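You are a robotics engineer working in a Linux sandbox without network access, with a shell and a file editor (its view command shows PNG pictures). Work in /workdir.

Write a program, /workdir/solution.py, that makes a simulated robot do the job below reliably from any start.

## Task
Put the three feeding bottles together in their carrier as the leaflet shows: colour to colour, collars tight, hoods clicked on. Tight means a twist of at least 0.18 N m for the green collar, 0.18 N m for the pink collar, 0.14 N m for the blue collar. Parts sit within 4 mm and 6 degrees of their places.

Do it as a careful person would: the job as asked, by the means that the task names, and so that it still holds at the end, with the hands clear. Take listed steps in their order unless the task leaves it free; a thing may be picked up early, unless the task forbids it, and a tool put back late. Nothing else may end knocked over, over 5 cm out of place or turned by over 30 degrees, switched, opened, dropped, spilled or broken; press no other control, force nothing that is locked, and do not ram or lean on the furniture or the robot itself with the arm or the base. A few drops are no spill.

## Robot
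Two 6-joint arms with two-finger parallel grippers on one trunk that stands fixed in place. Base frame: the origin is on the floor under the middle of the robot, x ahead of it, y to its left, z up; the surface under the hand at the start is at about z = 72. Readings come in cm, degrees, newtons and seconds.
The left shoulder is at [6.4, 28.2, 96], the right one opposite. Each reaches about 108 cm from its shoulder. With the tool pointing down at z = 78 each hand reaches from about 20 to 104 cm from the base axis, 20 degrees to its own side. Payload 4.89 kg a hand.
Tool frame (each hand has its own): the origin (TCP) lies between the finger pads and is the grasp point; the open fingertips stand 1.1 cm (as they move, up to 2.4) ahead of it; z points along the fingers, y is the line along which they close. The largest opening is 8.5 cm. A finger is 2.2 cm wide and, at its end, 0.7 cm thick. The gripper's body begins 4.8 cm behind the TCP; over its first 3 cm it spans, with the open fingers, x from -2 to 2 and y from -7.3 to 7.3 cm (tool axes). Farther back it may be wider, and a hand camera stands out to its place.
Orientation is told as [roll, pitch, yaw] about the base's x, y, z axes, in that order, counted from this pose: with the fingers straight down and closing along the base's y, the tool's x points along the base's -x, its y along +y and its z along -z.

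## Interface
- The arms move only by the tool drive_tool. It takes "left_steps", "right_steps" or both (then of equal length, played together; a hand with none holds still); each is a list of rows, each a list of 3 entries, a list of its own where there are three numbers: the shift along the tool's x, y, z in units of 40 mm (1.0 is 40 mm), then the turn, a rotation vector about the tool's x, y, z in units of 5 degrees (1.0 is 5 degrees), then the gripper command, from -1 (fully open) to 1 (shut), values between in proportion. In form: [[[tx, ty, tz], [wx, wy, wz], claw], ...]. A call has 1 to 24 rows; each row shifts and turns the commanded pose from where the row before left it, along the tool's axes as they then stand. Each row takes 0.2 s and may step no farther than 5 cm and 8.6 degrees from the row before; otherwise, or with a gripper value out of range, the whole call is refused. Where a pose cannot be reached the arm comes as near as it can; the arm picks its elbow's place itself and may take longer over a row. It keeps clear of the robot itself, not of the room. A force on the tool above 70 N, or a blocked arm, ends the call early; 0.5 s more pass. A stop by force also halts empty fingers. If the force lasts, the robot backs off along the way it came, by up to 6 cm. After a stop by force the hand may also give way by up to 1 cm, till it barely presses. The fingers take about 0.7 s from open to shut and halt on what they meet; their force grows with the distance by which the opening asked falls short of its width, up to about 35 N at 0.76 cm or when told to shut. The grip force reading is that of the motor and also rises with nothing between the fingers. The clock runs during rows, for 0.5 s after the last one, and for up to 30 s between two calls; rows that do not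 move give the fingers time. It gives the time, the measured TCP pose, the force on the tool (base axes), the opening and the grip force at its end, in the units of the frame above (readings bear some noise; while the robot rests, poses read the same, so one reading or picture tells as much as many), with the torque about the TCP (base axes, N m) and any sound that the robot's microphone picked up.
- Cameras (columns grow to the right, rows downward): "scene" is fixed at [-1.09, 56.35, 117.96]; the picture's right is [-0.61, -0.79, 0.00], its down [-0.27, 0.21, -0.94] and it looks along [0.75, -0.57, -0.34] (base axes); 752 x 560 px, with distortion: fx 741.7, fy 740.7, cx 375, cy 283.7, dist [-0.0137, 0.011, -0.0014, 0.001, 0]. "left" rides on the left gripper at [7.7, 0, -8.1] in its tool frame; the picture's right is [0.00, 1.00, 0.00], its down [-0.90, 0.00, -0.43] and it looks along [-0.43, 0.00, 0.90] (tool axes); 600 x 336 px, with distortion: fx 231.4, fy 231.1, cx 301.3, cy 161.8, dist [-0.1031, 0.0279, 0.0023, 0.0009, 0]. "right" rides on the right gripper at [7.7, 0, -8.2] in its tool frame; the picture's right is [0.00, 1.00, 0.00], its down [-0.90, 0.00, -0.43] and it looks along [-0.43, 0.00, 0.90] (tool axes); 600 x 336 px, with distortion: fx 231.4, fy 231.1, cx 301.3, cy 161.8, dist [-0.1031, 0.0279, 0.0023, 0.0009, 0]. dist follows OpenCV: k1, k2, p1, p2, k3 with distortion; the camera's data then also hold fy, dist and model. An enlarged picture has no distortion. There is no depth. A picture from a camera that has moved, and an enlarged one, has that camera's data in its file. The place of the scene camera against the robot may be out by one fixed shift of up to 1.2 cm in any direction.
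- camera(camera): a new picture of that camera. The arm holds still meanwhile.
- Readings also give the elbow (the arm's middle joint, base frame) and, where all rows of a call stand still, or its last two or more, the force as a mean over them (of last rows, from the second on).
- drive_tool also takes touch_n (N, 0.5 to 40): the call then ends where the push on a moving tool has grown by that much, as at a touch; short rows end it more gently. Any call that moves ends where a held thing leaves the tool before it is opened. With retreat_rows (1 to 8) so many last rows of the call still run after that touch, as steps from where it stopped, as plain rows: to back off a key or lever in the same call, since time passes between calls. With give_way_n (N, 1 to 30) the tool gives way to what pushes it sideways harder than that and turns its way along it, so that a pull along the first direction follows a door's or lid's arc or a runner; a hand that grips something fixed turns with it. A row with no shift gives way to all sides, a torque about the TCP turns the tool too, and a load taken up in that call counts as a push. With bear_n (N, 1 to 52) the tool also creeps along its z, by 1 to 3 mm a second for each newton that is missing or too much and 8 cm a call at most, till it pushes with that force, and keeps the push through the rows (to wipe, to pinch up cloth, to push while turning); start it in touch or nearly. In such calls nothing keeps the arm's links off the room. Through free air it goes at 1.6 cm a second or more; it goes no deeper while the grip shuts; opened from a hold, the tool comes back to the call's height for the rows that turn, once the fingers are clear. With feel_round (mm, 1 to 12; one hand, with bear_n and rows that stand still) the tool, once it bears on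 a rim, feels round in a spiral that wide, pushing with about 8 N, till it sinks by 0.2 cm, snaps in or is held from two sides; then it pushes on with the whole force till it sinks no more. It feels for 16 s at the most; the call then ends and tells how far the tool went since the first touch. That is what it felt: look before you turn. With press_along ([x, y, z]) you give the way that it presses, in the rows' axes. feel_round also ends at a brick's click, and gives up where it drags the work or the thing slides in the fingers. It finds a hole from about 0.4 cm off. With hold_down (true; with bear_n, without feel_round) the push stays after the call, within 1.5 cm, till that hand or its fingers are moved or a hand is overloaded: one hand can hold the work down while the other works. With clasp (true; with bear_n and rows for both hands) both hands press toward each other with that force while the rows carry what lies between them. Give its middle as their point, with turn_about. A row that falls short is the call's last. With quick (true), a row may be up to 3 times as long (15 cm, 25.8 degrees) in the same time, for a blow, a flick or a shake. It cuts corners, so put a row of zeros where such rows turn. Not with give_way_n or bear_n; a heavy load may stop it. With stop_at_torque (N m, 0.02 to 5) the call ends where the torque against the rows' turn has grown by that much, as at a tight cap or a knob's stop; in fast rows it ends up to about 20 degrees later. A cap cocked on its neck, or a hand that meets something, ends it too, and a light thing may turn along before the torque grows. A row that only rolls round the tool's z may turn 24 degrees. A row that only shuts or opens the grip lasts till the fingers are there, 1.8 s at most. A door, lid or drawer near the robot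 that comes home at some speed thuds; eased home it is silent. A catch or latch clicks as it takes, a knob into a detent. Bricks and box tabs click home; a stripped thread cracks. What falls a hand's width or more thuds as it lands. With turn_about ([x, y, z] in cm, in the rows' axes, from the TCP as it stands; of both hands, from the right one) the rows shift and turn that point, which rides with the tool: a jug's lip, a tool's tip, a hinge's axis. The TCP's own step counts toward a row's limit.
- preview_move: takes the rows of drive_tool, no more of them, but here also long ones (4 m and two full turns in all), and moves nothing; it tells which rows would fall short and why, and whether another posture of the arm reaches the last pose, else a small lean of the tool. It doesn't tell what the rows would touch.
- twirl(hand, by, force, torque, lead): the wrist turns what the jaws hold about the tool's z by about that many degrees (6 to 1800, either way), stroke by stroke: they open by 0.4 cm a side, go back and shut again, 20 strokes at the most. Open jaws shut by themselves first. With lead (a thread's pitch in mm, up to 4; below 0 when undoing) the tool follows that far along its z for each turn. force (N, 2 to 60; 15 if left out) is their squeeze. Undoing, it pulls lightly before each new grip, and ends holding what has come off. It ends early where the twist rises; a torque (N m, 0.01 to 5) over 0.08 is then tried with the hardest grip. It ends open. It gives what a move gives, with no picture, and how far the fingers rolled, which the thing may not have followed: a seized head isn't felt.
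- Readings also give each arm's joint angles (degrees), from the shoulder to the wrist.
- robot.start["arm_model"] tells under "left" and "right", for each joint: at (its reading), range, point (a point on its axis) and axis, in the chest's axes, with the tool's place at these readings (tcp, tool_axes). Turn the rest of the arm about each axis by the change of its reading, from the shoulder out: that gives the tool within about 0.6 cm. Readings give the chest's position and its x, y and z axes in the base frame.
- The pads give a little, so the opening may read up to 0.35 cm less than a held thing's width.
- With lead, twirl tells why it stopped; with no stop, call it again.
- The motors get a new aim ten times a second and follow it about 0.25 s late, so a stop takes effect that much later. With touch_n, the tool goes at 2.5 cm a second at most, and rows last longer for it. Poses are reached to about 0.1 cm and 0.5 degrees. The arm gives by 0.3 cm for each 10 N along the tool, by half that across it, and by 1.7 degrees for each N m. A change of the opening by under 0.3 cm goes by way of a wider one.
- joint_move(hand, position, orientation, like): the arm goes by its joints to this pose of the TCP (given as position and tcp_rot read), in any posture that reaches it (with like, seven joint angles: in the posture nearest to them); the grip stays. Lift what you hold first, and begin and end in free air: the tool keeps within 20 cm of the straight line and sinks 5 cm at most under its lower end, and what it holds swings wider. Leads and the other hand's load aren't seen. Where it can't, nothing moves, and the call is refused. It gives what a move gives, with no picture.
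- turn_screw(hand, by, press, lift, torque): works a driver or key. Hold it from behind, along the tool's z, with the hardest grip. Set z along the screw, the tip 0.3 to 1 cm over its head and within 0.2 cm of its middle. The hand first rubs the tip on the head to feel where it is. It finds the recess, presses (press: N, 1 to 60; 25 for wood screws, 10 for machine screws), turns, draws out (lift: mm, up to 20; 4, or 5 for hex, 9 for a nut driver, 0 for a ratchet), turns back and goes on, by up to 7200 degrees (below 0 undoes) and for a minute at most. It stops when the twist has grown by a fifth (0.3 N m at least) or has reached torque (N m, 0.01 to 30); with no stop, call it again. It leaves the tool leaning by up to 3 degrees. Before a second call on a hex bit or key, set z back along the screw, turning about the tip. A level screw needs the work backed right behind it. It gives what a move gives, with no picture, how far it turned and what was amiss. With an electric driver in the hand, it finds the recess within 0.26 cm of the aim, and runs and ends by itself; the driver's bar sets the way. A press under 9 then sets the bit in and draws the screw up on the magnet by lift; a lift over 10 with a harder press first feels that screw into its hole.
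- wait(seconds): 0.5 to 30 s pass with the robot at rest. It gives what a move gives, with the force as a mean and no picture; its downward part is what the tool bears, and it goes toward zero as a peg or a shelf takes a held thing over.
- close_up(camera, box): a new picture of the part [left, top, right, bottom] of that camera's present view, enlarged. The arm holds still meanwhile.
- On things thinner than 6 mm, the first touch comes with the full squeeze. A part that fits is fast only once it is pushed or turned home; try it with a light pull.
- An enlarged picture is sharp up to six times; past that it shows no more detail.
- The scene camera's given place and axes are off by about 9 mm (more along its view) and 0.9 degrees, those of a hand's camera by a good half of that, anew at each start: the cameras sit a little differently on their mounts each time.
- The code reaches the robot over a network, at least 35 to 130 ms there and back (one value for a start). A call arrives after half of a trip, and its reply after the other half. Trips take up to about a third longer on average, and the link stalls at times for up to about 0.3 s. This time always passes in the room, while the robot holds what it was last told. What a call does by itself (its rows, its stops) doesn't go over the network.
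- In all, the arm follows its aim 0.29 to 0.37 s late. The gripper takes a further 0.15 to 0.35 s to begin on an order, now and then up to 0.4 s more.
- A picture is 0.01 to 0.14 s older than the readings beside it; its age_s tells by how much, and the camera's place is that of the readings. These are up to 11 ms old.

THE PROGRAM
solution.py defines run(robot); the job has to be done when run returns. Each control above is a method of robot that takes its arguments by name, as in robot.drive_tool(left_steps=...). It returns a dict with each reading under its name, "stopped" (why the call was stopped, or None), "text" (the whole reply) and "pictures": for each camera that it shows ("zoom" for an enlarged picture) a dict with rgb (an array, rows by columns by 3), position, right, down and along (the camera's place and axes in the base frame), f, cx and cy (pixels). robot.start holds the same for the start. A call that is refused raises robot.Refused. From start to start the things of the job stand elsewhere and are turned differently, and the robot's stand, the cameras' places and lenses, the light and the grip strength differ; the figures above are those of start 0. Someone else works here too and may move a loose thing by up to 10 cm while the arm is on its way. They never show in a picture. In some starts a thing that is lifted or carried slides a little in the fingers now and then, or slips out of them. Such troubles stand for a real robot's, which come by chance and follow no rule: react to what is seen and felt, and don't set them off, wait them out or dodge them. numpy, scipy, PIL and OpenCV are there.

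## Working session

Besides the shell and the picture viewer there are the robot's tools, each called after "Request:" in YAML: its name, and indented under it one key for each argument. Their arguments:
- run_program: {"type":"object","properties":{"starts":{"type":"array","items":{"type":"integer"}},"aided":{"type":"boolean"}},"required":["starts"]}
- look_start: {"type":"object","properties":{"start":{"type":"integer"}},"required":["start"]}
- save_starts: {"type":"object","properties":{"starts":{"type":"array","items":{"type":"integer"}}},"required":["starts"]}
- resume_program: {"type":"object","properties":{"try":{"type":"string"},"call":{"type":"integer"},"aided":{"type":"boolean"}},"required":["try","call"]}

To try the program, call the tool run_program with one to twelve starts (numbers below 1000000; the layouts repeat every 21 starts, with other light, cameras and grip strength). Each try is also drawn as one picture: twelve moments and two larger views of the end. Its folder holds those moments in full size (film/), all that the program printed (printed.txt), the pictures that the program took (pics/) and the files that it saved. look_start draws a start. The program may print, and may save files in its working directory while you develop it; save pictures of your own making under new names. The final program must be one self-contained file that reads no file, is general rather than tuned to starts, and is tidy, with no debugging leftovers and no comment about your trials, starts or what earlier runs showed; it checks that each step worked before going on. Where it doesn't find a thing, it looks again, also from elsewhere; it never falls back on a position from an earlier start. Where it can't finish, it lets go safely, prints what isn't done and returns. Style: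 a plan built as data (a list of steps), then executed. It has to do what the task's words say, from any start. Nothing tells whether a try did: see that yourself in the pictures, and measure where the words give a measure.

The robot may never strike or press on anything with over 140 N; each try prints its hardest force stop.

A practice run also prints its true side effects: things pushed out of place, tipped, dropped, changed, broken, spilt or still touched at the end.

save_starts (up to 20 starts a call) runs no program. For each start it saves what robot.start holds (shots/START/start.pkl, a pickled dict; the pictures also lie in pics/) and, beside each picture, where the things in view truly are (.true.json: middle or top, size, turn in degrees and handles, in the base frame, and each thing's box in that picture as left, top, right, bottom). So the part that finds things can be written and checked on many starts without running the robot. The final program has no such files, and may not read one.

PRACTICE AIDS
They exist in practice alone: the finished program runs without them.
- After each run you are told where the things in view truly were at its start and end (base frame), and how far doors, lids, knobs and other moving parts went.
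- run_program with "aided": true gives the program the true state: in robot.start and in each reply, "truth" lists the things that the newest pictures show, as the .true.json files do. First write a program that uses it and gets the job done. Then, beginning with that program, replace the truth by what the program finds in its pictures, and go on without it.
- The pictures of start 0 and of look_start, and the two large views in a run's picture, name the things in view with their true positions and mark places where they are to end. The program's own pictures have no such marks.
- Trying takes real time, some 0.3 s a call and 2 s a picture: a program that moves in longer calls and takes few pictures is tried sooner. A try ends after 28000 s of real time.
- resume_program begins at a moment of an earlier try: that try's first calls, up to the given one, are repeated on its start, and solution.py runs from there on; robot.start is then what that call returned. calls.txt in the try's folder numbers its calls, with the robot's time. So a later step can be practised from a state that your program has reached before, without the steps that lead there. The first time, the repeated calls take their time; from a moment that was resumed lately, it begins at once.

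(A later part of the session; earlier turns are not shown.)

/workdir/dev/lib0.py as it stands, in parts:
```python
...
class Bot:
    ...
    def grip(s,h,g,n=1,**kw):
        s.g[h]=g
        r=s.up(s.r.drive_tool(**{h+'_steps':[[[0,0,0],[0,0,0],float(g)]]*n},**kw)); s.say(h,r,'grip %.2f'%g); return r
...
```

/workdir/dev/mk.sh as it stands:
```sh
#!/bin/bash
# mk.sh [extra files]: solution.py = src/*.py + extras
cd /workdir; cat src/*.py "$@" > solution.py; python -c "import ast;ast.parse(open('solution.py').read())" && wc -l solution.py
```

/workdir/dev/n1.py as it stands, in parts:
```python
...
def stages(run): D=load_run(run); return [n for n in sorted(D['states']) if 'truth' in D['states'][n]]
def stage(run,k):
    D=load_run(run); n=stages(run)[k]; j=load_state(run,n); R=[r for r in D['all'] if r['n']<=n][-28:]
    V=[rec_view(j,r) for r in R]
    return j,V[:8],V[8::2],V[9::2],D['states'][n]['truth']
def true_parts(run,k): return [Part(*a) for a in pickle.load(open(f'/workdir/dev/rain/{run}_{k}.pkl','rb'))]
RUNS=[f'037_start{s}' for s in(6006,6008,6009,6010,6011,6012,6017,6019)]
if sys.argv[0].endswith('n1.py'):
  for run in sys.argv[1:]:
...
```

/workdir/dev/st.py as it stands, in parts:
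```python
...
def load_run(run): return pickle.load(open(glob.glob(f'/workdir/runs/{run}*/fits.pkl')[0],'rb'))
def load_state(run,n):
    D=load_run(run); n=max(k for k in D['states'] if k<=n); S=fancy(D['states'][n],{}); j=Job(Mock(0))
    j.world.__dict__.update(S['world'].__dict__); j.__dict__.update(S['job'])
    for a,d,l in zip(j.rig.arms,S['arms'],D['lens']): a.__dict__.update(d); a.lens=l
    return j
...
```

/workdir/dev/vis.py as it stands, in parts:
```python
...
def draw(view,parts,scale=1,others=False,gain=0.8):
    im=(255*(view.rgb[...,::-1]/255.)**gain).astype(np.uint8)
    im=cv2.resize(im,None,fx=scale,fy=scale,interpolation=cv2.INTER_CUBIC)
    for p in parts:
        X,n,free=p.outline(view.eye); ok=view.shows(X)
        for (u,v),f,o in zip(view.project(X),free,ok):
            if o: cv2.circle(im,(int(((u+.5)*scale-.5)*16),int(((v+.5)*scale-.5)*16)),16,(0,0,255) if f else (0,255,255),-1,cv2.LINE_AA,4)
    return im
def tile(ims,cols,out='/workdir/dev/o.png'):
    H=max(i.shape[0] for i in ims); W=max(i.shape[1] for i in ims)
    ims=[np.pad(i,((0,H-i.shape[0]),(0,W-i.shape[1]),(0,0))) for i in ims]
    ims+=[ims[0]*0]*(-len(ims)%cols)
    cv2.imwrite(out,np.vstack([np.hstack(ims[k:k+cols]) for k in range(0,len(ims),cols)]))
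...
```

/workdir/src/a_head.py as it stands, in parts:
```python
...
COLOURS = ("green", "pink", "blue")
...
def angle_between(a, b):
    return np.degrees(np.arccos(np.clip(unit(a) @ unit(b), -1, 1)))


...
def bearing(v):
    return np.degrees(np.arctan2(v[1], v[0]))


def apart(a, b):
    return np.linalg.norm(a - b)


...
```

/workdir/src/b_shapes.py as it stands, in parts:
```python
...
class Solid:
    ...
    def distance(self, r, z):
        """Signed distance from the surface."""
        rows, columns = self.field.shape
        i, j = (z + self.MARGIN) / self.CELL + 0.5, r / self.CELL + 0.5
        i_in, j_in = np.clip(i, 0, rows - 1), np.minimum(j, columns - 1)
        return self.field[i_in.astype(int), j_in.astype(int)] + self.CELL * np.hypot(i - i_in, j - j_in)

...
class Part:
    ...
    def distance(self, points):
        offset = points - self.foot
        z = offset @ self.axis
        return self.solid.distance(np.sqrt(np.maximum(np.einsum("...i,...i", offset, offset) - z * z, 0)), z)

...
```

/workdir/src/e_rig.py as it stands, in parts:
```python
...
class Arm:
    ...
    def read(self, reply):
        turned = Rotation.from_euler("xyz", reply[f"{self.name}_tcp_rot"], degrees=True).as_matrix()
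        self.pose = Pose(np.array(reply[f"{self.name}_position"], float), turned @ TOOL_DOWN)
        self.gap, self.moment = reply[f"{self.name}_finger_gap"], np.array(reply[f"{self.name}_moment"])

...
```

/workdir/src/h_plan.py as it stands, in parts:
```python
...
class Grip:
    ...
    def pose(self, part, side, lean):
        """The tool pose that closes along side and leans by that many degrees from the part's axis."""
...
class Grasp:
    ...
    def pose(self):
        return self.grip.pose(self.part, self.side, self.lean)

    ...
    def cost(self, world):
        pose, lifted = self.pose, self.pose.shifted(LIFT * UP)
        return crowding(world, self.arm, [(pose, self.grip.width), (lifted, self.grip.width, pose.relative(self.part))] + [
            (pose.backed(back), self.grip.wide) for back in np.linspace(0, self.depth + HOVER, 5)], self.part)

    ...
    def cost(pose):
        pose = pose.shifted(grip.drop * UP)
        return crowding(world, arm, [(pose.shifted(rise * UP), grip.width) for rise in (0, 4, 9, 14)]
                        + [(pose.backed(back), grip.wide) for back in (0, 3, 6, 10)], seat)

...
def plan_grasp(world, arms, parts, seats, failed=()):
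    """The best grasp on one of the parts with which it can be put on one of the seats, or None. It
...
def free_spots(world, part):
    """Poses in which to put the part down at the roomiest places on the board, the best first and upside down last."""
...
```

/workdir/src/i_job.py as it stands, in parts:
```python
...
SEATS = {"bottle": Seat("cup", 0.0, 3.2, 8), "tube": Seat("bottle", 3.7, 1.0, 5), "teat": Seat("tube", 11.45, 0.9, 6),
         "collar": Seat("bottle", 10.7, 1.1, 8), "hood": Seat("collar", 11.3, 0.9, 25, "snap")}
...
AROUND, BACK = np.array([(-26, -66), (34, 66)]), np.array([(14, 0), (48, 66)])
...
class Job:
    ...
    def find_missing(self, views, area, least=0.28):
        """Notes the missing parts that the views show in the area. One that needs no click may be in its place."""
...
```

```bash
cd /workdir; cat dev/st.py dev/vis.py dev/dbg.py dev/drop.py dev/ed.py dev/stress.sh; ls runs | tail -30
```

```text
# load_state(run,n) -> Job with the state logged before call n
exec(open('/workdir/dev/vis.py').read())
sys.path.insert(0,'/workdir/dev'); from mock import Mock
_d=open('/workdir/dev/dbg.py').read(); exec(_d[_d.index('def fancy'):_d.index('STATES={}')])
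@cache
def load_run(run): return pickle.load(open(glob.glob(f'/workdir/runs/{run}*/fits.pkl')[0],'rb'))
def load_state(run,n):
    D=load_run(run); n=max(k for k in D['states'] if k<=n); S=fancy(D['states'][n],{}); j=Job(Mock(0))
    j.world.__dict__.update(S['world'].__dict__); j.__dict__.update(S['job'])
    for a,d,l in zip(j.rig.arms,S['arms'],D['lens']): a.__dict__.update(d); a.lens=l
    return j
def rec_view(j,r):
    p=dict(r['pic']); p['rgb']=cv2.imdecode(p['rgb'],1); return View(p,j.rig.arms[HANDS.index(r['hand'])].mount,Pose(*r['pose']),r['pieces'])
import glob,pickle,json,sys,time
for f in sorted(glob.glob('/workdir/src/*.py')): exec(compile(open(f).read(),f,'exec'))
def draw(view,parts,scale=1,others=False,gain=0.8):
    im=(255*(view.rgb[...,::-1]/255.)**gain).astype(np.uint8)
    im=cv2.resize(im,None,fx=scale,fy=scale,interpolation=cv2.INTER_CUBIC)
    for p in parts:
        X,n,free=p.outline(view.eye); ok=view.shows(X)
        for (u,v),f,o in zip(view.project(X),free,ok):
            if o: cv2.circle(im,(int(((u+.5)*scale-.5)*16),int(((v+.5)*scale-.5)*16)),16,(0,0,255) if f else (0,255,255),-1,cv2.LINE_AA,4)
    return im
def tile(ims,cols,out='/workdir/dev/o.png'):
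    H=max(i.shape[0] for i in ims); W=max(i.shape[1] for i in ims)
    ims=[np.pad(i,((0,H-i.shape[0]),(0,W-i.shape[1]),(0,0))) for i in ims]
    ims+=[ims[0]*0]*(-len(ims)%cols)
    cv2.imwrite(out,np.vstack([np.hstack(ims[k:k+cols]) for k in range(0,len(ims),cols)]))
np.set_printoptions(precision=3,suppress=True,linewidth=170)
def truth_parts(T):
    out=[]
    for t in T:
        n=t['name']; k={'bottle':'bottle','tube':'tube','teat':'teat','collar':'collar','hood':'hood'}.get(n.split()[-1])
        if not k: continue
        c={'tube':'white','teat':'amber'}.get(k,n.split()[0])
        p=Part(k,c,np.array(t['centre'])-[0,0,SOLIDS[k].height/2]); p.t=t
        if t['tilt']==0: p.foot[2]=t['foot_top_z'][0]
        out.append(p)
    return out
def load_survey(s):
    f=sorted(glob.glob(f'/workdir/runs/01[1-3]_start{s}/survey.pkl'))[-1]; D=pickle.load(open(f,'rb')); M={h:Mount() for h in HANDS}; V=[]
    st=pickle.load(open(f'/workdir/shots/{s}/start.pkl','rb')); off={h:st['pictures'][h]['position']-Arm(h,st).pose.place(CAMERA.at) for h in HANDS}
    for d in D['data']:
        p=dict(d['pic']); p['rgb']=cv2.imdecode(p['rgb'],1); P=Pose(*d['pose']).shifted(-off[d['hand']]); v=View(p,M[d['hand']],P,[placed(P,q) for q in gripper(8.5)[:-4]]); v.tag=d['tag']; v.hand=d['hand']; V.append(v)
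    T={(t['name'],tuple(np.round(t['centre']))):t for t in D['truth']}
    for f in glob.glob(f'/workdir/shots/{s}/pics/*.true.json'):
        for t in json.load(open(f))['things']: T[(t['name'],tuple(np.round(t['centre'])))]=t
    return V,M,list(T.values())
SV=(0,1,2,3,5,6,7,9,13,16)
def load_cal(s):
    V,M,T=load_survey(s); m,at,ax=pickle.load(open('/workdir/dev/mounts.pkl','rb'))[s]
    for h in HANDS: M[h].shift,M[h].turn=m[h]
    for v in V: v.update()
    return V,Carrier(Pose(at,ax),COLOURS),T
def load_world(s):
    V,c,T=load_cal(s); W=[v for v in V if v.tag[-1]!='z']; w=World(); w.carrier=c; w.table=c.pose.at[2]-1.6
    w.board=find_board(W,c); w.fixed+=[w.board]+find_pegs(W,w.board)
    f=f'/tmp/leaf{s}.pkl'
    try: at,ax=pickle.load(open(f,'rb'))
    except: l=find_leaflet(W,c); at,ax=l.pose.at,l.pose.axes; pickle.dump((at,ax),open(f,'wb'))
    w.fixed.append(Slab('leaflet','paper',Pose(at,ax),np.array([29.7,42,17.])))
    return V,W,w,T
WANT=[(k,c) for k in('bottle','collar','hood') for c in COLOURS]+[('teat','amber'),('tube','white')]*3
def match(p,T):
    n=p.kind if p.kind in('teat','tube') else p.colour
    C=[t for t in T if n in t['name'] and t['name'].split()[-1]==p.kind]
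    return min(C,key=lambda t:apart(np.array(t['centre']),p.middle))

# ---- development logging
import pickle, time
RESUME=None
LOG=open('log.txt','w'); VIEWS=[]; TRUTH={}
def log(*a): print(*a,file=LOG,flush=True)
def r2(x): return np.round(x,2).tolist()
def terr(p):
    n=p.kind if p.kind in('teat','tube') else p.colour
    C=[t for t in TRUTH.get('now') or [] if n in t['name'] and t['name'].split()[-1]==p.kind]
    if not C: return ''
    t=min(C,key=lambda t:apart(np.array(t['centre']),p.middle))
    return f"ERR {r2(p.middle-t['centre'])} tilt {p.tilt:.1f}/{t['tilt']}"
class Spy:
    def __init__(s,r): s.r=r; s.start=r.start; s.n=0; s.t=0
    def __getattr__(s,k):
        f=getattr(s.r,k)
        if not callable(f) or isinstance(f,type): return f
        def g(**kw):
            t0=time.time(); r=f(**kw); WALL[k]+=time.time()-t0; s.n+=1; s.t=r.get('time',s.t)
            if k in('camera','close_up'): TRUTH['now']=(r.get('truth') or [])+(TRUTH['last'] if TRUTH.get('n')==s.n-1 else []); TRUTH['last']=r.get('truth') or []; TRUTH['n']=s.n; TRUTH['pic']=r['pictures'].get('zoom') or r['pictures'][kw['camera']]
            elif k=='preview_move':
                if 'short' in r['text']: log('    PREVIEW',r['text'][:300])
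            else:
                ex=[l[:110] for l in r['text'].split('\n') if not l.startswith(('left_','right_','chest','time')) and 'joints allow a turn' not in l and l.strip()]
                h='left' if 'left_steps' in kw else 'right'; o={a:b for a,b in kw.items() if 'steps' not in a and a!='press_along'}
                if ex or VERB: log('    #',s.n,h,o,r[h+'_position'],'gap',r[h+'_finger_gap'],'F',r[h+'_ft_force'],'M',r[h+'_moment'],ex)
            return r
        return g
VERB=False; WALL=Counter(); SET=[]
def wrap(cls,name,show):
    f=getattr(cls,name)
    def g(*a,**k):
        r=f(*a,**k)
        m=show(r,*a[1:],**k)
        if m is not None: log(f'  {name} #{SPY.n} t{SPY.t:.0f}',m)
        return r
    g.__name__=name; setattr(cls,name,g)
_fit=fit; _look=Rig.look; LAST={}
def fit(part,views,*a,**k):
    r=_fit(part,views,*a,**k); LAST['fit']=r
    if len(views)<3: VIEWS.append(dict(n=SPY.n,who=__import__('sys')._getframe(1).f_code.co_name,guess=(part.kind,part.colour,part.foot,part.axis,0,part.pinch),got=(r.foot,r.axis,r.score),views=[v.rec for v in views],truth=TRUTH.get('now')))
    return r
def look(s,arm,*a,**k):
    v=_look(s,arm,*a,**k); pic=dict(TRUTH['pic']); pic['rgb']=cv2.imencode('.jpg',pic['rgb'],[1,97])[1]
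    v.rec=dict(n=SPY.n,hand=arm.name,pic=pic,pose=(arm.pose.at,arm.pose.axes),gap=arm.gap,pieces=[p.astype(np.float32) for p in v.pieces],zoom=bool(a)); ALL.append(v.rec)
    return v
Rig.look=look; ALL=[]
wrap(Job,'sight_loose',lambda r,p,v:f'{r.name} sc {r.score:.2f} d {r2(r.middle-p.middle)} {terr(r)}')
wrap(Job,'sight_standing',lambda r,p,v:f'{r.name} sc {r.score:.2f} d {r2(r.middle-p.middle)} {terr(r)}')
wrap(Job,'sight_load',lambda r,a:f"gap {a.gap} sc {LAST['fit'].score:.2f} change {r:.2f} {terr(a.pose.carried(a.load))}")
wrap(Job,'inspect',lambda r,s:f'{r.name} sc {r.score:.2f} d {r2(r.middle-s.middle)} {terr(r)}')
wrap(Job,'lower',lambda r,a,g,s:f'{r} short {a.pose.carried(a.load).foot[2]-s.foot[2]:.2f} off {r2((a.pose.at-g.at)[:2])} F {r2(a.force)} gap {a.gap}')
_feel=Rig.feel_in
def feel(s,a,f):
    p=a.pose.at; _feel(s,a,f); log('  feel moved',r2(a.pose.at-p))
Rig.feel_in=feel
wrap(Job,'close_on',lambda _,r,w:f'{r.arm.name} w{r.grip.width} gap {r.arm.gap} lean {r.lean}')
wrap(Job,'screw_down',lambda r,t,an,p:f'{r} turned {JOB.turned[p]}')
wrap(Job,'stroke',lambda r,a,s,an,t:f'{r} {an} M {r2(a.moment)} F {r2(a.force)}' if r[1] or VERB else None)
wrap(Job,'find_parts',lambda r,v:' '.join(f'{p.kind[:2]}{p.score:.2f}' for p in JOB.world.loose))
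_note=Job.note
def note(s,t): log(f'TROUBLE #{SPY.n}',t); _note(s,t)
Job.note=note
_init=Job.__init__
def state(j): return dict(world=j.world,arms=[{k:v for k,v in a.__dict__.items() if k!='lens'} for a in j.rig.arms],job={k:v for k,v in j.__dict__.items() if k not in('world','rig','tried')})
def plain(x,memo):
    if id(x) in memo: return memo[id(x)]
    if isinstance(x,dict): return {k:plain(v,memo) for k,v in x.items()}
    if isinstance(x,(list,tuple)): return type(x)(plain(v,memo) for v in x)
    if type(x).__name__ in('World','Part','Pose','Slab','Dot','Carrier','Mount','Grip'): memo[id(x)]=o={'__c':type(x).__name__}; o['d']=plain(x.__dict__,memo); return o
    return x
def fancy(x,memo):
    if isinstance(x,dict) and '__c' in x:
        if id(x) not in memo: memo[id(x)]=o=object.__new__(globals()[x['__c']]); o.__dict__.update(fancy(x['d'],memo))
        return memo[id(x)]
    if isinstance(x,dict): return {k:fancy(v,memo) for k,v in x.items()}
    if isinstance(x,(list,tuple)): return type(x)(fancy(v,memo) for v in x)
    return x
STATES={}
def snap():
    STATES[SPY.n]=pickle.loads(pickle.dumps(plain(state(JOB),{})))
def before(name):
    f=getattr(Job,name)
    def g(*a,**k): snap(); log(f'>{name} #{SPY.n}',*[x for x in a[1:] if isinstance(x,str)]); return f(*a,**k)
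    g.__name__=name; setattr(Job,name,g); return f,g
_m=dict(before(n) for n in('put','tighten','survey','set_aside','make_room','clear_space'))
PLAN=[replace(s,action=_m[s.action]) for s in PLAN]
_settle=Rig.settle
def settle(s,arm,goal,*a):
    e=apart(arm.pose.at,goal.at); n=SPY.n; _settle(s,arm,goal,*a); SET.append((__import__('sys')._getframe(1).f_code.co_name,a,round(e,2),round(apart(arm.pose.at,goal.at),2),SPY.n-n))
Rig.settle=settle
def init(s,r):
    global JOB; JOB=s
    if RESUME:
        r.start=dict(r.start,pictures=pickle.load(open('/workdir/shots/0/start.pkl','rb'))['pictures'])
    _init(s,r)
    if RESUME:
        D=pickle.load(open(f'/workdir/runs/{RESUME[0]}/fits.pkl','rb')); S=fancy(D['states'][RESUME[1]],{}); SPY.n=RESUME[1]
        s.world.__dict__.update(S['world'].__dict__); s.__dict__.update(S['job'])
        for a,d,l in zip(s.rig.arms,S['arms'],D['lens']): a.__dict__.update(d); a.lens=l; a.read(r.start)
Job.__init__=init
_run=run
def run(robot):
    global SPY; SPY=Spy(robot); t=time.process_time()
    try: _run(SPY)
    finally:
        log('cpu',round(time.process_time()-t),'calls',SPY.n,'time',SPY.t)
        log('wall',{k:round(v) for k,v in WALL.items()})
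        pickle.dump(dict(states=STATES,lens=[a.lens for a in JOB.rig.arms],settles=SET,fits=VIEWS,all=ALL,mounts={a.name:(a.mount.shift,a.mount.turn,a.mount.grey) for a in JOB.rig.arms}),open('fits.pkl','wb'))
_read=Arm.read
def read(s,r): _read(s,r); s.force=np.array(r[f'{s.name}_ft_force'])
Arm.read=read


# ---- practice only: lets a carried part go at random moments, to exercise the recovery
DROPS=3; _drive=Rig.drive; DR={'left':DROPS,'rng':None}
def drive(s,arm,aims,preview=False,**o):
    if DR['rng'] is None and s.world.board is not None: DR['rng']=np.random.default_rng(int(s.world.board.pose.at[0]*1e5+SEED)); DR['next']=DR['rng'].integers(1,RATE)
    if arm.load and DR['left'] and not o and all(isinstance(a,Pose) for a in aims):
        if DR['next']<len(aims):
            k=DR['next']; DR['next']=DR['rng'].integers(RATE//4,RATE); DR['left']-=1; load=arm.load; ask=arm.asked
            log(f'DROP #{SPY.n}',load.name,r2(aims[k].carried(load).middle),round(aims[k].carried(load).tilt),__import__('sys')._getframe(1).f_code.co_name)
            if k and _drive(s,arm,aims[:k],preview): return True
            arm.load=None; arm.asked=arm.gap+.9; _drive(s,arm,aims[k:k+5]); _drive(s,arm,[arm.aim,ask])
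            raise Changed(f'the {load.name} has left the fingers')
        DR['next']-=len(aims)
    return _drive(s,arm,aims,preview,**o)
Rig.drive=drive; SEED=1; RATE=420
wrap(Job,'find_missing',lambda r,v,a,l=.28:f'{a[0]} {l} missing {JOB.missing()}' if JOB.missing() or a[0][0]>0 else None)
def sub(f,a,b):
    f='/workdir/src/'+[x for x in __import__('os').listdir('/workdir/src') if x.startswith(f)][0]
    s=open(f).read(); assert s.count(a)==1,(f,s.count(a),a); open(f,'w').write(s.replace(a,b))
#!/bin/bash
# stress.sh tag from to [opts]
export OMP_NUM_THREADS=1; tag=$1; a=$2; b=$3; shift 3
seq $a $b | xargs -P2 -I{} sh -c "timeout 1200 python /workdir/dev/sim.py $* {} > /tmp/st/${tag}_{}.txt 2>&1"
034_start3013
034_start3015
034_start3017
034_start3019
034_start3021
034_start3023
035_start4011
035_start4012
035_start4013
035_start4014
035_start4015
035_start4016
035_start4017
035_start4018
036_start1014
036_start4011
036_start4013
036_start4015
036_start4016
036_start6014
036_start6015
036_start6016
037_start6006
037_start6008
037_start6009
037_start6010
037_start6011
037_start6012
037_start6017
037_start6019
```

```bash
cd /workdir; dev/mk.sh; cat > dev/n2.py <<'EOF'
# detection vs truth on the rain data
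exec(open('/workdir/dev/n1.py').read().split("if sys.argv[0]")[0])
def report(tag,w,TP):
    used=[]; out=[]
    for t in TP:
        c=[p for p in w.loose if p.name==t.name and apart(p.middle,t.middle)<1.5]
        rel=(t.middle-w.carrier.pose.at).round(1)
        if not c: out.append(f'   MISS {t.name} {rel} tilt {t.tilt:.0f}')
        else:
            used.append(c[0]); a=angle_between(c[0].axis,t.axis)
            if a>12 or apart(c[0].middle,t.middle)>.6: out.append(f'   OFF {t.name} {rel} tilt {t.tilt:.0f} ang {a:.0f} d {apart(c[0].middle,t.middle):.1f} sc {c[0].score:.2f}')
    for p in w.loose:
        if p not in used: out.append(f'   PHANTOM {p.name} {(p.middle-w.carrier.pose.at).round(1)} tilt {p.tilt:.0f} sc {p.score:.2f}')
    print(tag,len(TP),'true',len(w.loose),'found','mounted',len(w.mounted)); print('\n'.join(out),flush=True) if out else 0
if sys.argv[0].endswith('n2.py'):
  for run in sys.argv[1:]:
    load_run.cache_clear()
    for k in range(3):
        j,V,W,Z,T=stage(run,k); w=j.world; t=time.time()
        w.loose=[]; j.find_missing(V,AROUND); report(f'{run} {k} {time.time()-t:.0f}s',w,true_parts(run,k))
EOF
export OMP_NUM_THREADS=1; (python dev/n2.py 037_start6006 037_start6008 037_start6009 037_start6010 > /tmp/n2a.txt 2>&1 &  python dev/n2.py 037_start6011 037_start6012 037_start6017 037_start6019 > /tmp/n2b.txt 2>&1; wait); cat /tmp/n2a.txt /tmp/n2b.txt; cat dev/rain.py
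```

```text
2052 solution.py
037_start6006 0 14s 15 true 12 found mounted 3
   MISS green bottle [0.1 8.2 5.6] tilt 1
   MISS pink bottle [ 0.1 -0.1  5.6] tilt 1
   MISS blue bottle [ 0.1 -8.3  5.6] tilt 1
037_start6006 1 11s 15 true 12 found mounted 3
   MISS green bottle [0.  8.2 5.6] tilt 0
   MISS pink bottle [ 0.  -0.1  5.6] tilt 1
   MISS blue bottle [ 0.1 -8.2  5.6] tilt 1
037_start6006 2 18s 15 true 12 found mounted 3
   MISS green bottle [0.  8.1 5.6] tilt 1
   MISS pink bottle [ 0.  -0.1  5.6] tilt 1
   MISS blue bottle [ 0.1 -8.3  5.6] tilt 1
   OFF green collar [-5.5  5.8  1. ] tilt 179 ang 153 d 0.5 sc 0.52
   OFF green hood [-9.4  0.6  1.9] tilt 179 ang 142 d 1.2 sc 0.43
   OFF pink collar [-5.  -2.7  1.1] tilt 1 ang 27 d 0.3 sc 0.43
   OFF blue hood [-5.2 -9.7  3.3] tilt 60 ang 107 d 0.8 sc 0.43
037_start6008 0 10s 15 true 12 found mounted 3
   MISS green bottle [0.1 8.2 5.6] tilt 1
   MISS pink bottle [ 0.  -0.   5.6] tilt 1
   MISS blue bottle [-0.  -8.2  5.6] tilt 1
037_start6008 1 11s 15 true 12 found mounted 3
   MISS green bottle [0.  8.2 5.6] tilt 1
   MISS pink bottle [ 0.  -0.   5.6] tilt 0
   MISS blue bottle [ 0.  -8.2  5.6] tilt 1
037_start6008 2 12s 15 true 12 found mounted 3
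   MISS green bottle [0.  8.2 5.6] tilt 1
   MISS pink bottle [ 0.  -0.   5.6] tilt 0
   OFF amber teat [-5.9 -4.1  0.9] tilt 123 ang 15 d 0.2 sc 0.30
   MISS blue bottle [ 0.1 -8.1  5.6] tilt 1
   OFF pink collar [-11.4  -1.4   0.5] tilt 180 ang 163 d 0.9 sc 0.55
   OFF pink hood [-6.1  2.4  2.5] tilt 178 ang 145 d 0.7 sc 0.44
037_start6009 0 11s 15 true 12 found mounted 3
   MISS green bottle [-0.   8.1  5.6] tilt 1
   MISS pink bottle [ 0.  -0.   5.6] tilt 1
   MISS blue bottle [ 0.  -8.2  5.6] tilt 1
037_start6009 1 11s 15 true 12 found mounted 3
   MISS green bottle [-0.   8.1  5.6] tilt 1
   MISS pink bottle [ 0.  -0.   5.6] tilt 1
   MISS blue bottle [-0.  -8.2  5.6] tilt 1
   MISS amber teat [-5.7 -9.2  0.9] tilt 123
   PHANTOM amber teat [-4.9 -8.5  2.2] tilt 37 sc 0.30
037_start6009 2 17s 15 true 11 found mounted 3
   MISS green bottle [-0.   8.1  5.6] tilt 1
   MISS pink bottle [ 0.  -0.   5.6] tilt 1
   MISS amber teat [-8.6  9.4  0.5] tilt 108
   MISS blue bottle [ 0.  -8.2  5.6] tilt 1
   MISS amber teat [ -5.9 -10.2   0.9] tilt 123
   OFF pink collar [-10.5   8.4   1.6] tilt 31 ang 61 d 0.7 sc 0.37
   OFF pink hood [-5.4  0.8  3.3] tilt 104 ang 50 d 0.3 sc 0.49
   OFF blue hood [-12.   -7.1   1.7] tilt 99 ang 73 d 0.4 sc 0.43
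   PHANTOM amber teat [ -4.9 -11.6   0.9] tilt 106 sc 0.32
037_start6010 0 9s 15 true 12 found mounted 3
   MISS green bottle [-0.1  8.2  5.6] tilt 0
   MISS pink bottle [-0.1 -0.   5.6] tilt 1
   MISS blue bottle [-0.1 -8.1  5.6] tilt 1
037_start6010 1 11s 15 true 12 found mounted 3
   MISS green bottle [-0.   8.2  5.6] tilt 1
   MISS pink bottle [-0.1 -0.   5.6] tilt 0
   MISS white tube [-5.5  7.   0.9] tilt 84
   MISS blue bottle [-0.1 -8.1  5.6] tilt 0
   PHANTOM white tube [-7.1  7.4  3.1] tilt 133 sc 0.30
037_start6010 2 14s 14 true 10 found mounted 3
   MISS green bottle [-0.   8.2  5.6] tilt 1
   MISS amber teat [ -3.9 -12.9   2. ] tilt 2
   MISS pink bottle [-0.1 -0.   5.6] tilt 1
   OFF white tube [-5.5  7.1  0.9] tilt 84 ang 18 d 1.2 sc 0.36
   MISS blue bottle [-0.1 -8.1  5.6] tilt 1
   MISS white tube [-6.1 -5.8  0.9] tilt 84
   OFF green hood [-8.8 -5.2  2. ] tilt 180 ang 159 d 0.9 sc 0.55
   PHANTOM white tube [-5.8 -6.5  2.6] tilt 129 sc 0.33
037_start6011 0 11s 15 true 12 found mounted 3
   MISS green bottle [0.  8.2 5.6] tilt 1
   MISS pink bottle [ 0.  -0.   5.6] tilt 1
   MISS blue bottle [-0.1 -8.2  5.6] tilt 1
037_start6011 1 11s 15 true 12 found mounted 3
   MISS green bottle [0.  8.2 5.6] tilt 1
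   MISS pink bottle [ 0.  -0.   5.6] tilt 1
   MISS blue bottle [-0.  -8.2  5.6] tilt 2
037_start6011 2 11s 15 true 12 found mounted 3
   MISS green bottle [-0.   8.2  5.6] tilt 1
   MISS pink bottle [ 0.  -0.   5.6] tilt 1
   MISS blue bottle [-0.1 -8.2  5.6] tilt 1
037_start6012 0 12s 15 true 12 found mounted 3
   MISS green bottle [0.  8.2 5.6] tilt 1
   MISS pink bottle [ 0.  -0.   5.6] tilt 1
   MISS blue bottle [ 0.1 -8.1  5.6] tilt 1
037_start6012 1 12s 15 true 12 found mounted 3
   MISS green bottle [-0.   8.1  5.6] tilt 1
   MISS pink bottle [ 0.  -0.   5.6] tilt 1
   OFF amber teat [ -1.4 -15.8   1.9] tilt 63 ang 29 d 0.7 sc 0.35
   MISS blue bottle [ 0.1 -8.2  5.6] tilt 1
   MISS amber teat [-7.2  0.2  2.1] tilt 40
   PHANTOM amber teat [-5.5  0.6  1.2] tilt 89 sc 0.32
037_start6012 2 16s 14 true 9 found mounted 3
   MISS green bottle [0.  8.2 5.6] tilt 1
   MISS amber teat [-5.7 12.8  0.9] tilt 124
   MISS pink bottle [ 0.  -0.   5.6] tilt 1
   MISS blue bottle [ 0.1 -8.2  5.6] tilt 1
   MISS white tube [-8.4 -2.7  0.7] tilt 80
   MISS amber teat [-7.2  1.1  1.8] tilt 12
   OFF blue collar [-5.2 -2.5  1. ] tilt 179 ang 144 d 0.9 sc 0.47
   PHANTOM amber teat [-4.6 11.6  1. ] tilt 119 sc 0.29
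037_start6017 0 13s 15 true 12 found mounted 3
   MISS green bottle [0.1 8.2 5.6] tilt 1
   MISS pink bottle [0.1 0.  5.6] tilt 1
   MISS blue bottle [ 0.1 -8.2  5.6] tilt 1
037_start6017 1 12s 15 true 11 found mounted 3
   MISS green bottle [0.1 8.2 5.6] tilt 1
   OFF white tube [-1.2 13.5  0.9] tilt 84 ang 10 d 0.8 sc 0.42
   MISS pink bottle [ 0.1 -0.   5.6] tilt 1
   MISS amber teat [-6.2 -6.3  1.1] tilt 135
   MISS blue bottle [ 0.1 -8.2  5.6] tilt 1
037_start6017 2 13s 13 true 6 found mounted 3
   MISS green bottle [0.1 8.2 5.6] tilt 1
   MISS amber teat [-6.5 -1.2  2. ] tilt 23
   MISS pink bottle [ 0.1 -0.   5.6] tilt 1
   MISS white tube [-5.1 -8.5  0.9] tilt 84
   MISS amber teat [-6.4 -6.9  1.1] tilt 135
   MISS blue bottle [-0.  -8.2  5.6] tilt 1
   OFF white tube [-8.1 -5.3  0.9] tilt 84 ang 14 d 0.9 sc 0.31
   OFF green collar [-8.3  1.8  0.4] tilt 179 ang 179 d 0.4 sc 0.42
   MISS blue collar [-2.  -3.6  2.5] tilt 90
   OFF blue hood [-7.5 -4.2  3.7] tilt 111 ang 53 d 0.6 sc 0.39
037_start6019 0 11s 15 true 11 found mounted 3
   MISS green bottle [0.  8.2 5.6] tilt 0
   MISS white tube [-5.2 -2.3  0.9] tilt 75
   MISS pink bottle [-0.  -0.   5.6] tilt 1
   MISS blue bottle [ 0.  -8.2  5.6] tilt 0
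037_start6019 1 11s 15 true 10 found mounted 3
   MISS green bottle [-0.   8.2  5.7] tilt 0
   MISS white tube [-5.2 -2.3  0.9] tilt 75
   MISS amber teat [-4.3 -2.5  2.1] tilt 162
   MISS pink bottle [-0.1 -0.   5.6] tilt 1
   MISS blue bottle [ 0.  -8.2  5.6] tilt 0
037_start6019 2 11s 14 true 9 found mounted 3
   MISS green bottle [-0.   8.2  5.6] tilt 0
   MISS white tube [-5.2 -2.3  0.8] tilt 74
   MISS pink bottle [-0.  -0.   5.6] tilt 1
   MISS blue bottle [ 0.  -8.2  5.6] tilt 0
   MISS amber teat [-12.3  -1.    0.5] tilt 112
   OFF green collar [-5.4 12.1  0.9] tilt 163 ang 173 d 0.4 sc 0.55
   OFF pink hood [-9.7 -0.7  3.1] tilt 118 ang 63 d 0.4 sc 0.50


# ---- practice only: lets every small part fall near the carrier and photographs the result
AT_CARRIER=[((-22,4,22),(2,0,0),0),((-7,4,30),(3,0,0),0),((8,4,32),(6,0,0),0),((8,22,27),(2,-2,0),-90),((-12,20,24),(0,-2,0),-55)]
def rain(job):
    w,rig=job.world,job.rig; rng=np.random.default_rng(int(w.board.pose.at[0]*1e5))
    for kinds in (('tube',),('teat',),('collar','hood')):
        for kind,place in product(kinds,COLOURS):
            try:
                job.get_clear(); seat=job.seat(kind,place)
                parts=[p for p in w.loose if p.name==seat.name and apart(p.middle,w.carrier.pose.at)<60]
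                grasp=parts and plan_grasp(w,rig.arms,parts,[seat])
                if not grasp: continue
                job.take(grasp); arm=grasp.arm; goal=plan_seating(w,arm,arm.grip,arm.load,seat)[1]
                top=w.carrier.pose.at[2]+{'tube':11.2,'teat':12.4}.get(kind,15.5); above=goal.shifted((top+2-seat.foot[2])*UP)
                spot=above.shifted(rng.uniform(1.5,6)*heading(rng.uniform(100,260)))
                rig.travel(arm,spot.shifted(2*(spot.at-above.at)/apart(spot.at,above.at)+[0,0,0]))
                log('DROP',kind,r2(spot.at-above.at)); arm.load=None; arm.asked=arm.gap+.9
                rig.shift(arm,above,step=1.0,rest=4)
            except Trouble as t:
                job.note(t)
                for a in rig.arms:
                    if a.load: job.let_go(a)
        snap(); log(f'>rain #{SPY.n}',kinds)
        views=[rig.look(arm) for arm in rig.arms for _ in job.tour(arm,OVER_TABLE)]; T={}
        for arm in rig.arms[::-1]:
            for _ in job.tour(arm,AT_CARRIER):
                rig.look(arm); T.update({(t['name'],tuple(np.round(t['centre']))):t for t in TRUTH['last']})
                rig.look(arm,w.carrier.pose.place([0,3*SIDE[arm.name],1]),9.5)
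        job.find_parts(views); snap(); STATES[SPY.n]['truth']=list(T.values()); log(f'>rained #{SPY.n}',job.missing())
        for t in T.values():
            if t['name'].split()[-1] in kinds: log('   ',t['name'],r2(t['centre']-w.carrier.pose.at),t['tilt'])
_execute=execute
def execute(job,plan,troubles):
    _execute(job,plan[:4],troubles); rain(job); del PLAN[4:]
```

```bash
cd /workdir; cat > dev/n3.py <<'EOF'
# grasp feasibility for each true rained part, alone
exec(open('/workdir/dev/n1.py').read().split("if sys.argv[0]")[0])
def alone(j,p):
    w=copy(j.world); kinds,place=[*SEATS][:[*SEATS].index(p.kind)+1],p.colour if p.colour in COLOURS else COLOURS[1]
    w.loose=[p]; w.mounted={key:j.seat(*key) for key in product(kinds,COLOURS) if key!=(p.kind,place)}
    return w,j.seat(p.kind,place)
def cases(runs):
  for run in runs:
    load_run.cache_clear(); j=load_state(run,stages(run)[0])
    for k,kinds in enumerate((('tube',),('teat',),('collar','hood'))):
        for p in true_parts(run,k):
            if p.kind in kinds and j.world.carrier.plate.distance(p.middle)<8: yield run,k,j,p
if sys.argv[0].endswith('n3.py'):
  for run,k,j,p in cases(sys.argv[1:]):
            w,seat=alone(j,p); t=time.time()
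            g=plan_grasp(w,j.rig.arms,[p],[seat]); how='seat'
            if g is None: g=plan_grasp(w,j.rig.arms,[p],list(free_spots(w,p))); how='aside'
            print(run[-4:],p.name,(p.middle-w.carrier.pose.at).round(1),'tilt',round(p.tilt),'head',round(bearing(p.axis)),'NONE' if g is None else f'{how} w{g.grip.width} lean {g.lean} cost {g.cost(w):.2f}',f'{time.time()-t:.0f}s',flush=True)
EOF
export OMP_NUM_THREADS=1; time (python dev/n3.py 037_start6006 037_start6008 037_start6009 037_start6010 > /tmp/n3a.txt 2>&1 &  python dev/n3.py 037_start6011 037_start6012 037_start6017 037_start6019 > /tmp/n3b.txt 2>&1; wait); cat /tmp/n3a.txt /tmp/n3b.txt | sort -k3,3 -s
```

```text
6006 green collar [-5.5  5.8  1. ] tilt 179 head 8 aside w5.04 lean 130 cost 0.38 37s
6006 pink collar [-5.  -2.7  1.1] tilt 1 head 56 seat w5.04 lean -20 cost 2.37 6s
6006 blue collar [ -3.7 -13.7   0.9] tilt 11 head -108 seat w5.04 lean 10 cost 0.50 1s
6008 pink collar [-11.4  -1.4   0.5] tilt 180 head -48 aside w5.04 lean 130 cost 0.00 40s
6009 pink collar [-10.5   8.4   1.6] tilt 31 head -145 seat w5.04 lean 10 cost 0.02 0s
6010 pink collar [-12.3   4.2   0.6] tilt 4 head 139 seat w5.04 lean 0 cost 0.00 0s
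6010 blue collar [ -3.8 -12.9   1. ] tilt 13 head -116 seat w5.04 lean 0 cost 0.91 2s
6012 pink collar [-9.6 -3.4  2. ] tilt 90 head 32 seat w5.04 lean -70 cost 0.14 1s
6012 blue collar [-5.2 -2.5  1. ] tilt 179 head 9 aside w5.04 lean 130 cost 0.74 41s
6017 green collar [-8.3  1.8  0.4] tilt 179 head -165 aside w5.04 lean 130 cost 0.00 39s
6017 blue collar [-2.  -3.6  2.5] tilt 90 head -105 NONE 19s
6019 green collar [-5.4 12.1  0.9] tilt 163 head -29 aside w5.04 lean 140 cost 1.09 38s
6019 pink collar [-3.  -4.1  4.6] tilt 140 head 138 NONE 34s
6006 green hood [-9.4  0.6  1.9] tilt 179 head -82 aside w5.06 lean -150 cost 0.00 27s
6006 blue hood [-5.2 -9.7  3.3] tilt 60 head -53 seat w5.06 lean -80 cost 1.94 11s
6008 green hood [-7.7  8.6  1.8] tilt 97 head -105 seat w5.06 lean -50 cost 1.71 9s
6008 pink hood [-6.1  2.4  2.5] tilt 178 head -9 aside w5.06 lean -150 cost 0.00 30s
6008 blue hood [ 11.3 -12.    1.2] tilt 167 head -159 aside w5.06 lean -140 cost 0.00 20s
6009 green hood [-9.5  3.4  2.2] tilt 153 head -38 aside w5.06 lean -140 cost 0.00 36s
6009 pink hood [-5.4  0.8  3.3] tilt 104 head -101 aside w5.06 lean -110 cost 2.34 30s
6009 blue hood [-12.   -7.1   1.7] tilt 99 head -25 seat w5.06 lean -70 cost 0.00 2s
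6010 green hood [-8.8 -5.2  2. ] tilt 180 head 167 aside w5.06 lean -140 cost 0.00 37s
6010 pink hood [-7.4  3.8  2.3] tilt 143 head 27 aside w5.06 lean -140 cost 0.01 27s
6010 blue hood [  3.3 -18.9   1.9] tilt 1 head 125 seat w5.06 lean -10 cost 0.00 1s
6012 pink hood [-8.2  9.4  1.8] tilt 97 head 7 seat w5.06 lean -80 cost 0.26 3s
6012 blue hood [ 11.4 -16.    1.1] tilt 102 head 173 seat w5.06 lean 70 cost 0.01 1s
6017 pink hood [-10.8  10.5   1.7] tilt 96 head -5 seat w5.06 lean -80 cost 0.13 3s
6017 blue hood [-7.5 -4.2  3.7] tilt 111 head -172 seat w5.06 lean 80 cost 0.00 3s
6019 green hood [-13.1   2.9   1.8] tilt 98 head 30 seat w5.06 lean -70 cost 0.00 3s
6019 pink hood [-9.7 -0.7  3.1] tilt 118 head -163 aside w5.06 lean -100 cost 0.00 30s
6006 amber teat [-6.9 -1.9  0.6] tilt 114 head -86 NONE 11s
6006 amber teat [-3.4 12.4  2. ] tilt 0 head -76 seat w1.15 lean -10 cost 0.17 3s
6006 amber teat [-4.4  4.5  1.8] tilt 137 head -129 aside w2.5 lean -90 cost 2.62 6s
6008 amber teat [-5.9 -4.1  0.9] tilt 123 head -159 aside w2.5 lean -90 cost 1.12 9s
6008 amber teat [-4.8  5.1  1.9] tilt 147 head -148 aside w2.5 lean -90 cost 1.20 3s
6009 amber teat [-6.6 -3.4  0.9] tilt 122 head -166 aside w2.5 lean -90 cost 0.42 8s
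6009 amber teat [-8.2  8.8  0.6] tilt 111 head 47 NONE 13s
6009 amber teat [-5.7 -9.2  0.9] tilt 123 head -166 aside w2.5 lean 90 cost 2.69 7s
6010 amber teat [ -4.  -12.3   2. ] tilt 0 head 45 seat w1.15 lean -10 cost 0.02 3s
6010 amber teat [-9.9  9.5  0.6] tilt 111 head -89 seat w2.5 lean -80 cost 0.60 9s
6010 amber teat [-4.1  7.6  1.6] tilt 128 head 80 NONE 7s
6011 amber teat [-10.2 -18.1   0.5] tilt 111 head 29 aside w2.5 lean -90 cost 0.00 13s
6011 amber teat [-6.2  0.8  0.9] tilt 102 head 48 NONE 17s
6011 amber teat [-8.   3.9  0.5] tilt 111 head 66 aside w2.5 lean -90 cost 3.93 14s
6012 amber teat [-5.8 12.6  0.9] tilt 123 head 150 seat w2.5 lean -80 cost 1.51 4s
6012 amber teat [ -1.4 -15.8   1.9] tilt 63 head -92 seat w2.5 lean -40 cost 0.00 0s
6012 amber teat [-7.2  0.2  2.1] tilt 40 head -143 seat w2.5 lean 20 cost 0.16 1s
6017 amber teat [-5.6 -1.2  2. ] tilt 1 head -16 seat w1.15 lean 0 cost 0.18 2s
6017 amber teat [-6.2 -6.3  1.1] tilt 135 head 155 seat w2.5 lean -80 cost 1.85 3s
6017 amber teat [-7.7  9.5  0.6] tilt 111 head -40 NONE 14s
6019 amber teat [-4.3 -2.5  2.1] tilt 162 head 51 NONE 0s
6019 amber teat [-7.5 -0.5  1.1] tilt 136 head 161 aside w2.5 lean -90 cost 0.61 6s
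6006 white tube [-5.5 -5.7  0.9] tilt 84 head -171 seat w1.7 lean -60 cost 0.49 4s
6006 white tube [-1.2 21.2  0.7] tilt 79 head -142 seat w1.7 lean -50 cost 0.00 0s
6008 white tube [-11.5  12.9   0.6] tilt 80 head 114 aside w0.68 lean -80 cost 0.51 37s
6008 white tube [-9.1  1.1  0.9] tilt 84 head -176 seat w1.7 lean -60 cost 0.00 0s
6008 white tube [-8.7 -7.7  0.9] tilt 84 head -172 seat w1.7 lean 60 cost 0.00 0s
6009 white tube [-5.8 12.5  0.9] tilt 85 head -174 seat w1.7 lean -60 cost 0.02 0s
6009 white tube [-7.7 -0.8  0.9] tilt 85 head 174 seat w1.7 lean 70 cost 0.18 1s
6009 white tube [-8.  -8.3  0.9] tilt 84 head -126 seat w1.7 lean 70 cost 0.09 1s
6010 white tube [ 1.6 21.   0.7] tilt 80 head 109 seat w1.7 lean -50 cost 0.00 0s
6010 white tube [-5.4  7.1  0.9] tilt 84 head 121 seat w1.7 lean 70 cost 0.06 1s
6010 white tube [-8.2 -2.6  0.9] tilt 84 head 179 seat w1.7 lean -60 cost 0.00 0s
6011 white tube [-5.1 -6.5  0.9] tilt 85 head -138 seat w1.7 lean -60 cost 0.02 0s
6011 white tube [-5.2  8.7  4.3] tilt 0 head 168 seat w1.7 lean 0 cost 0.00 0s
6011 white tube [-10.9   3.    0.6] tilt 80 head 143 seat w1.7 lean -50 cost 0.00 0s
6012 white tube [-3.6 15.6  0.9] tilt 84 head 121 seat w1.7 lean -60 cost 0.00 0s
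6012 white tube [-7.7  2.3  1. ] tilt 85 head 165 seat w1.7 lean -60 cost 0.04 0s
6012 white tube [-7.1 -2.2  0.9] tilt 85 head 135 seat w1.7 lean -60 cost 0.00 0s
6017 white tube [-5.1 10.3  4.3] tilt 0 head 22 seat w1.7 lean 0 cost 0.00 0s
6017 white tube [-5.6 -7.8  0.9] tilt 85 head -146 seat w1.7 lean 60 cost 0.51 3s
6017 white tube [-7.8 -4.1  1. ] tilt 85 head 160 seat w1.7 lean -60 cost 0.00 0s
6019 white tube [-5.2 -2.3  0.9] tilt 75 head -64 aside w0.68 lean -90 cost 1.83 58s
6019 white tube [-7.1  8.9  0.9] tilt 84 head 118 seat w1.7 lean -60 cost 0.01 0s
6019 white tube [-5.3 -7.3  4.3] tilt 0 head 156 seat w1.7 lean 0 cost 0.00 0s
real	7m20.943s
user	13m3.563s
sys	0m1.887s
```

```bash
cd /workdir; cat > /tmp/a.py <<'EOF'
exec(open('/workdir/dev/n1.py').read().split("if sys.argv[0]")[0])
j,V,W,Z,T=stage('037_start6019',0)
print(Z[0].rgb.shape)
tile([draw(v,[],1) for v in Z[:9]],3)
j,V,W,Z,T=stage('037_start6010',1)
tile([draw(v,[],1) for v in Z[:9]],3,'/workdir/dev/o_1.png')
EOF
python /tmp/a.py
```

```text
(332, 600, 3)
```

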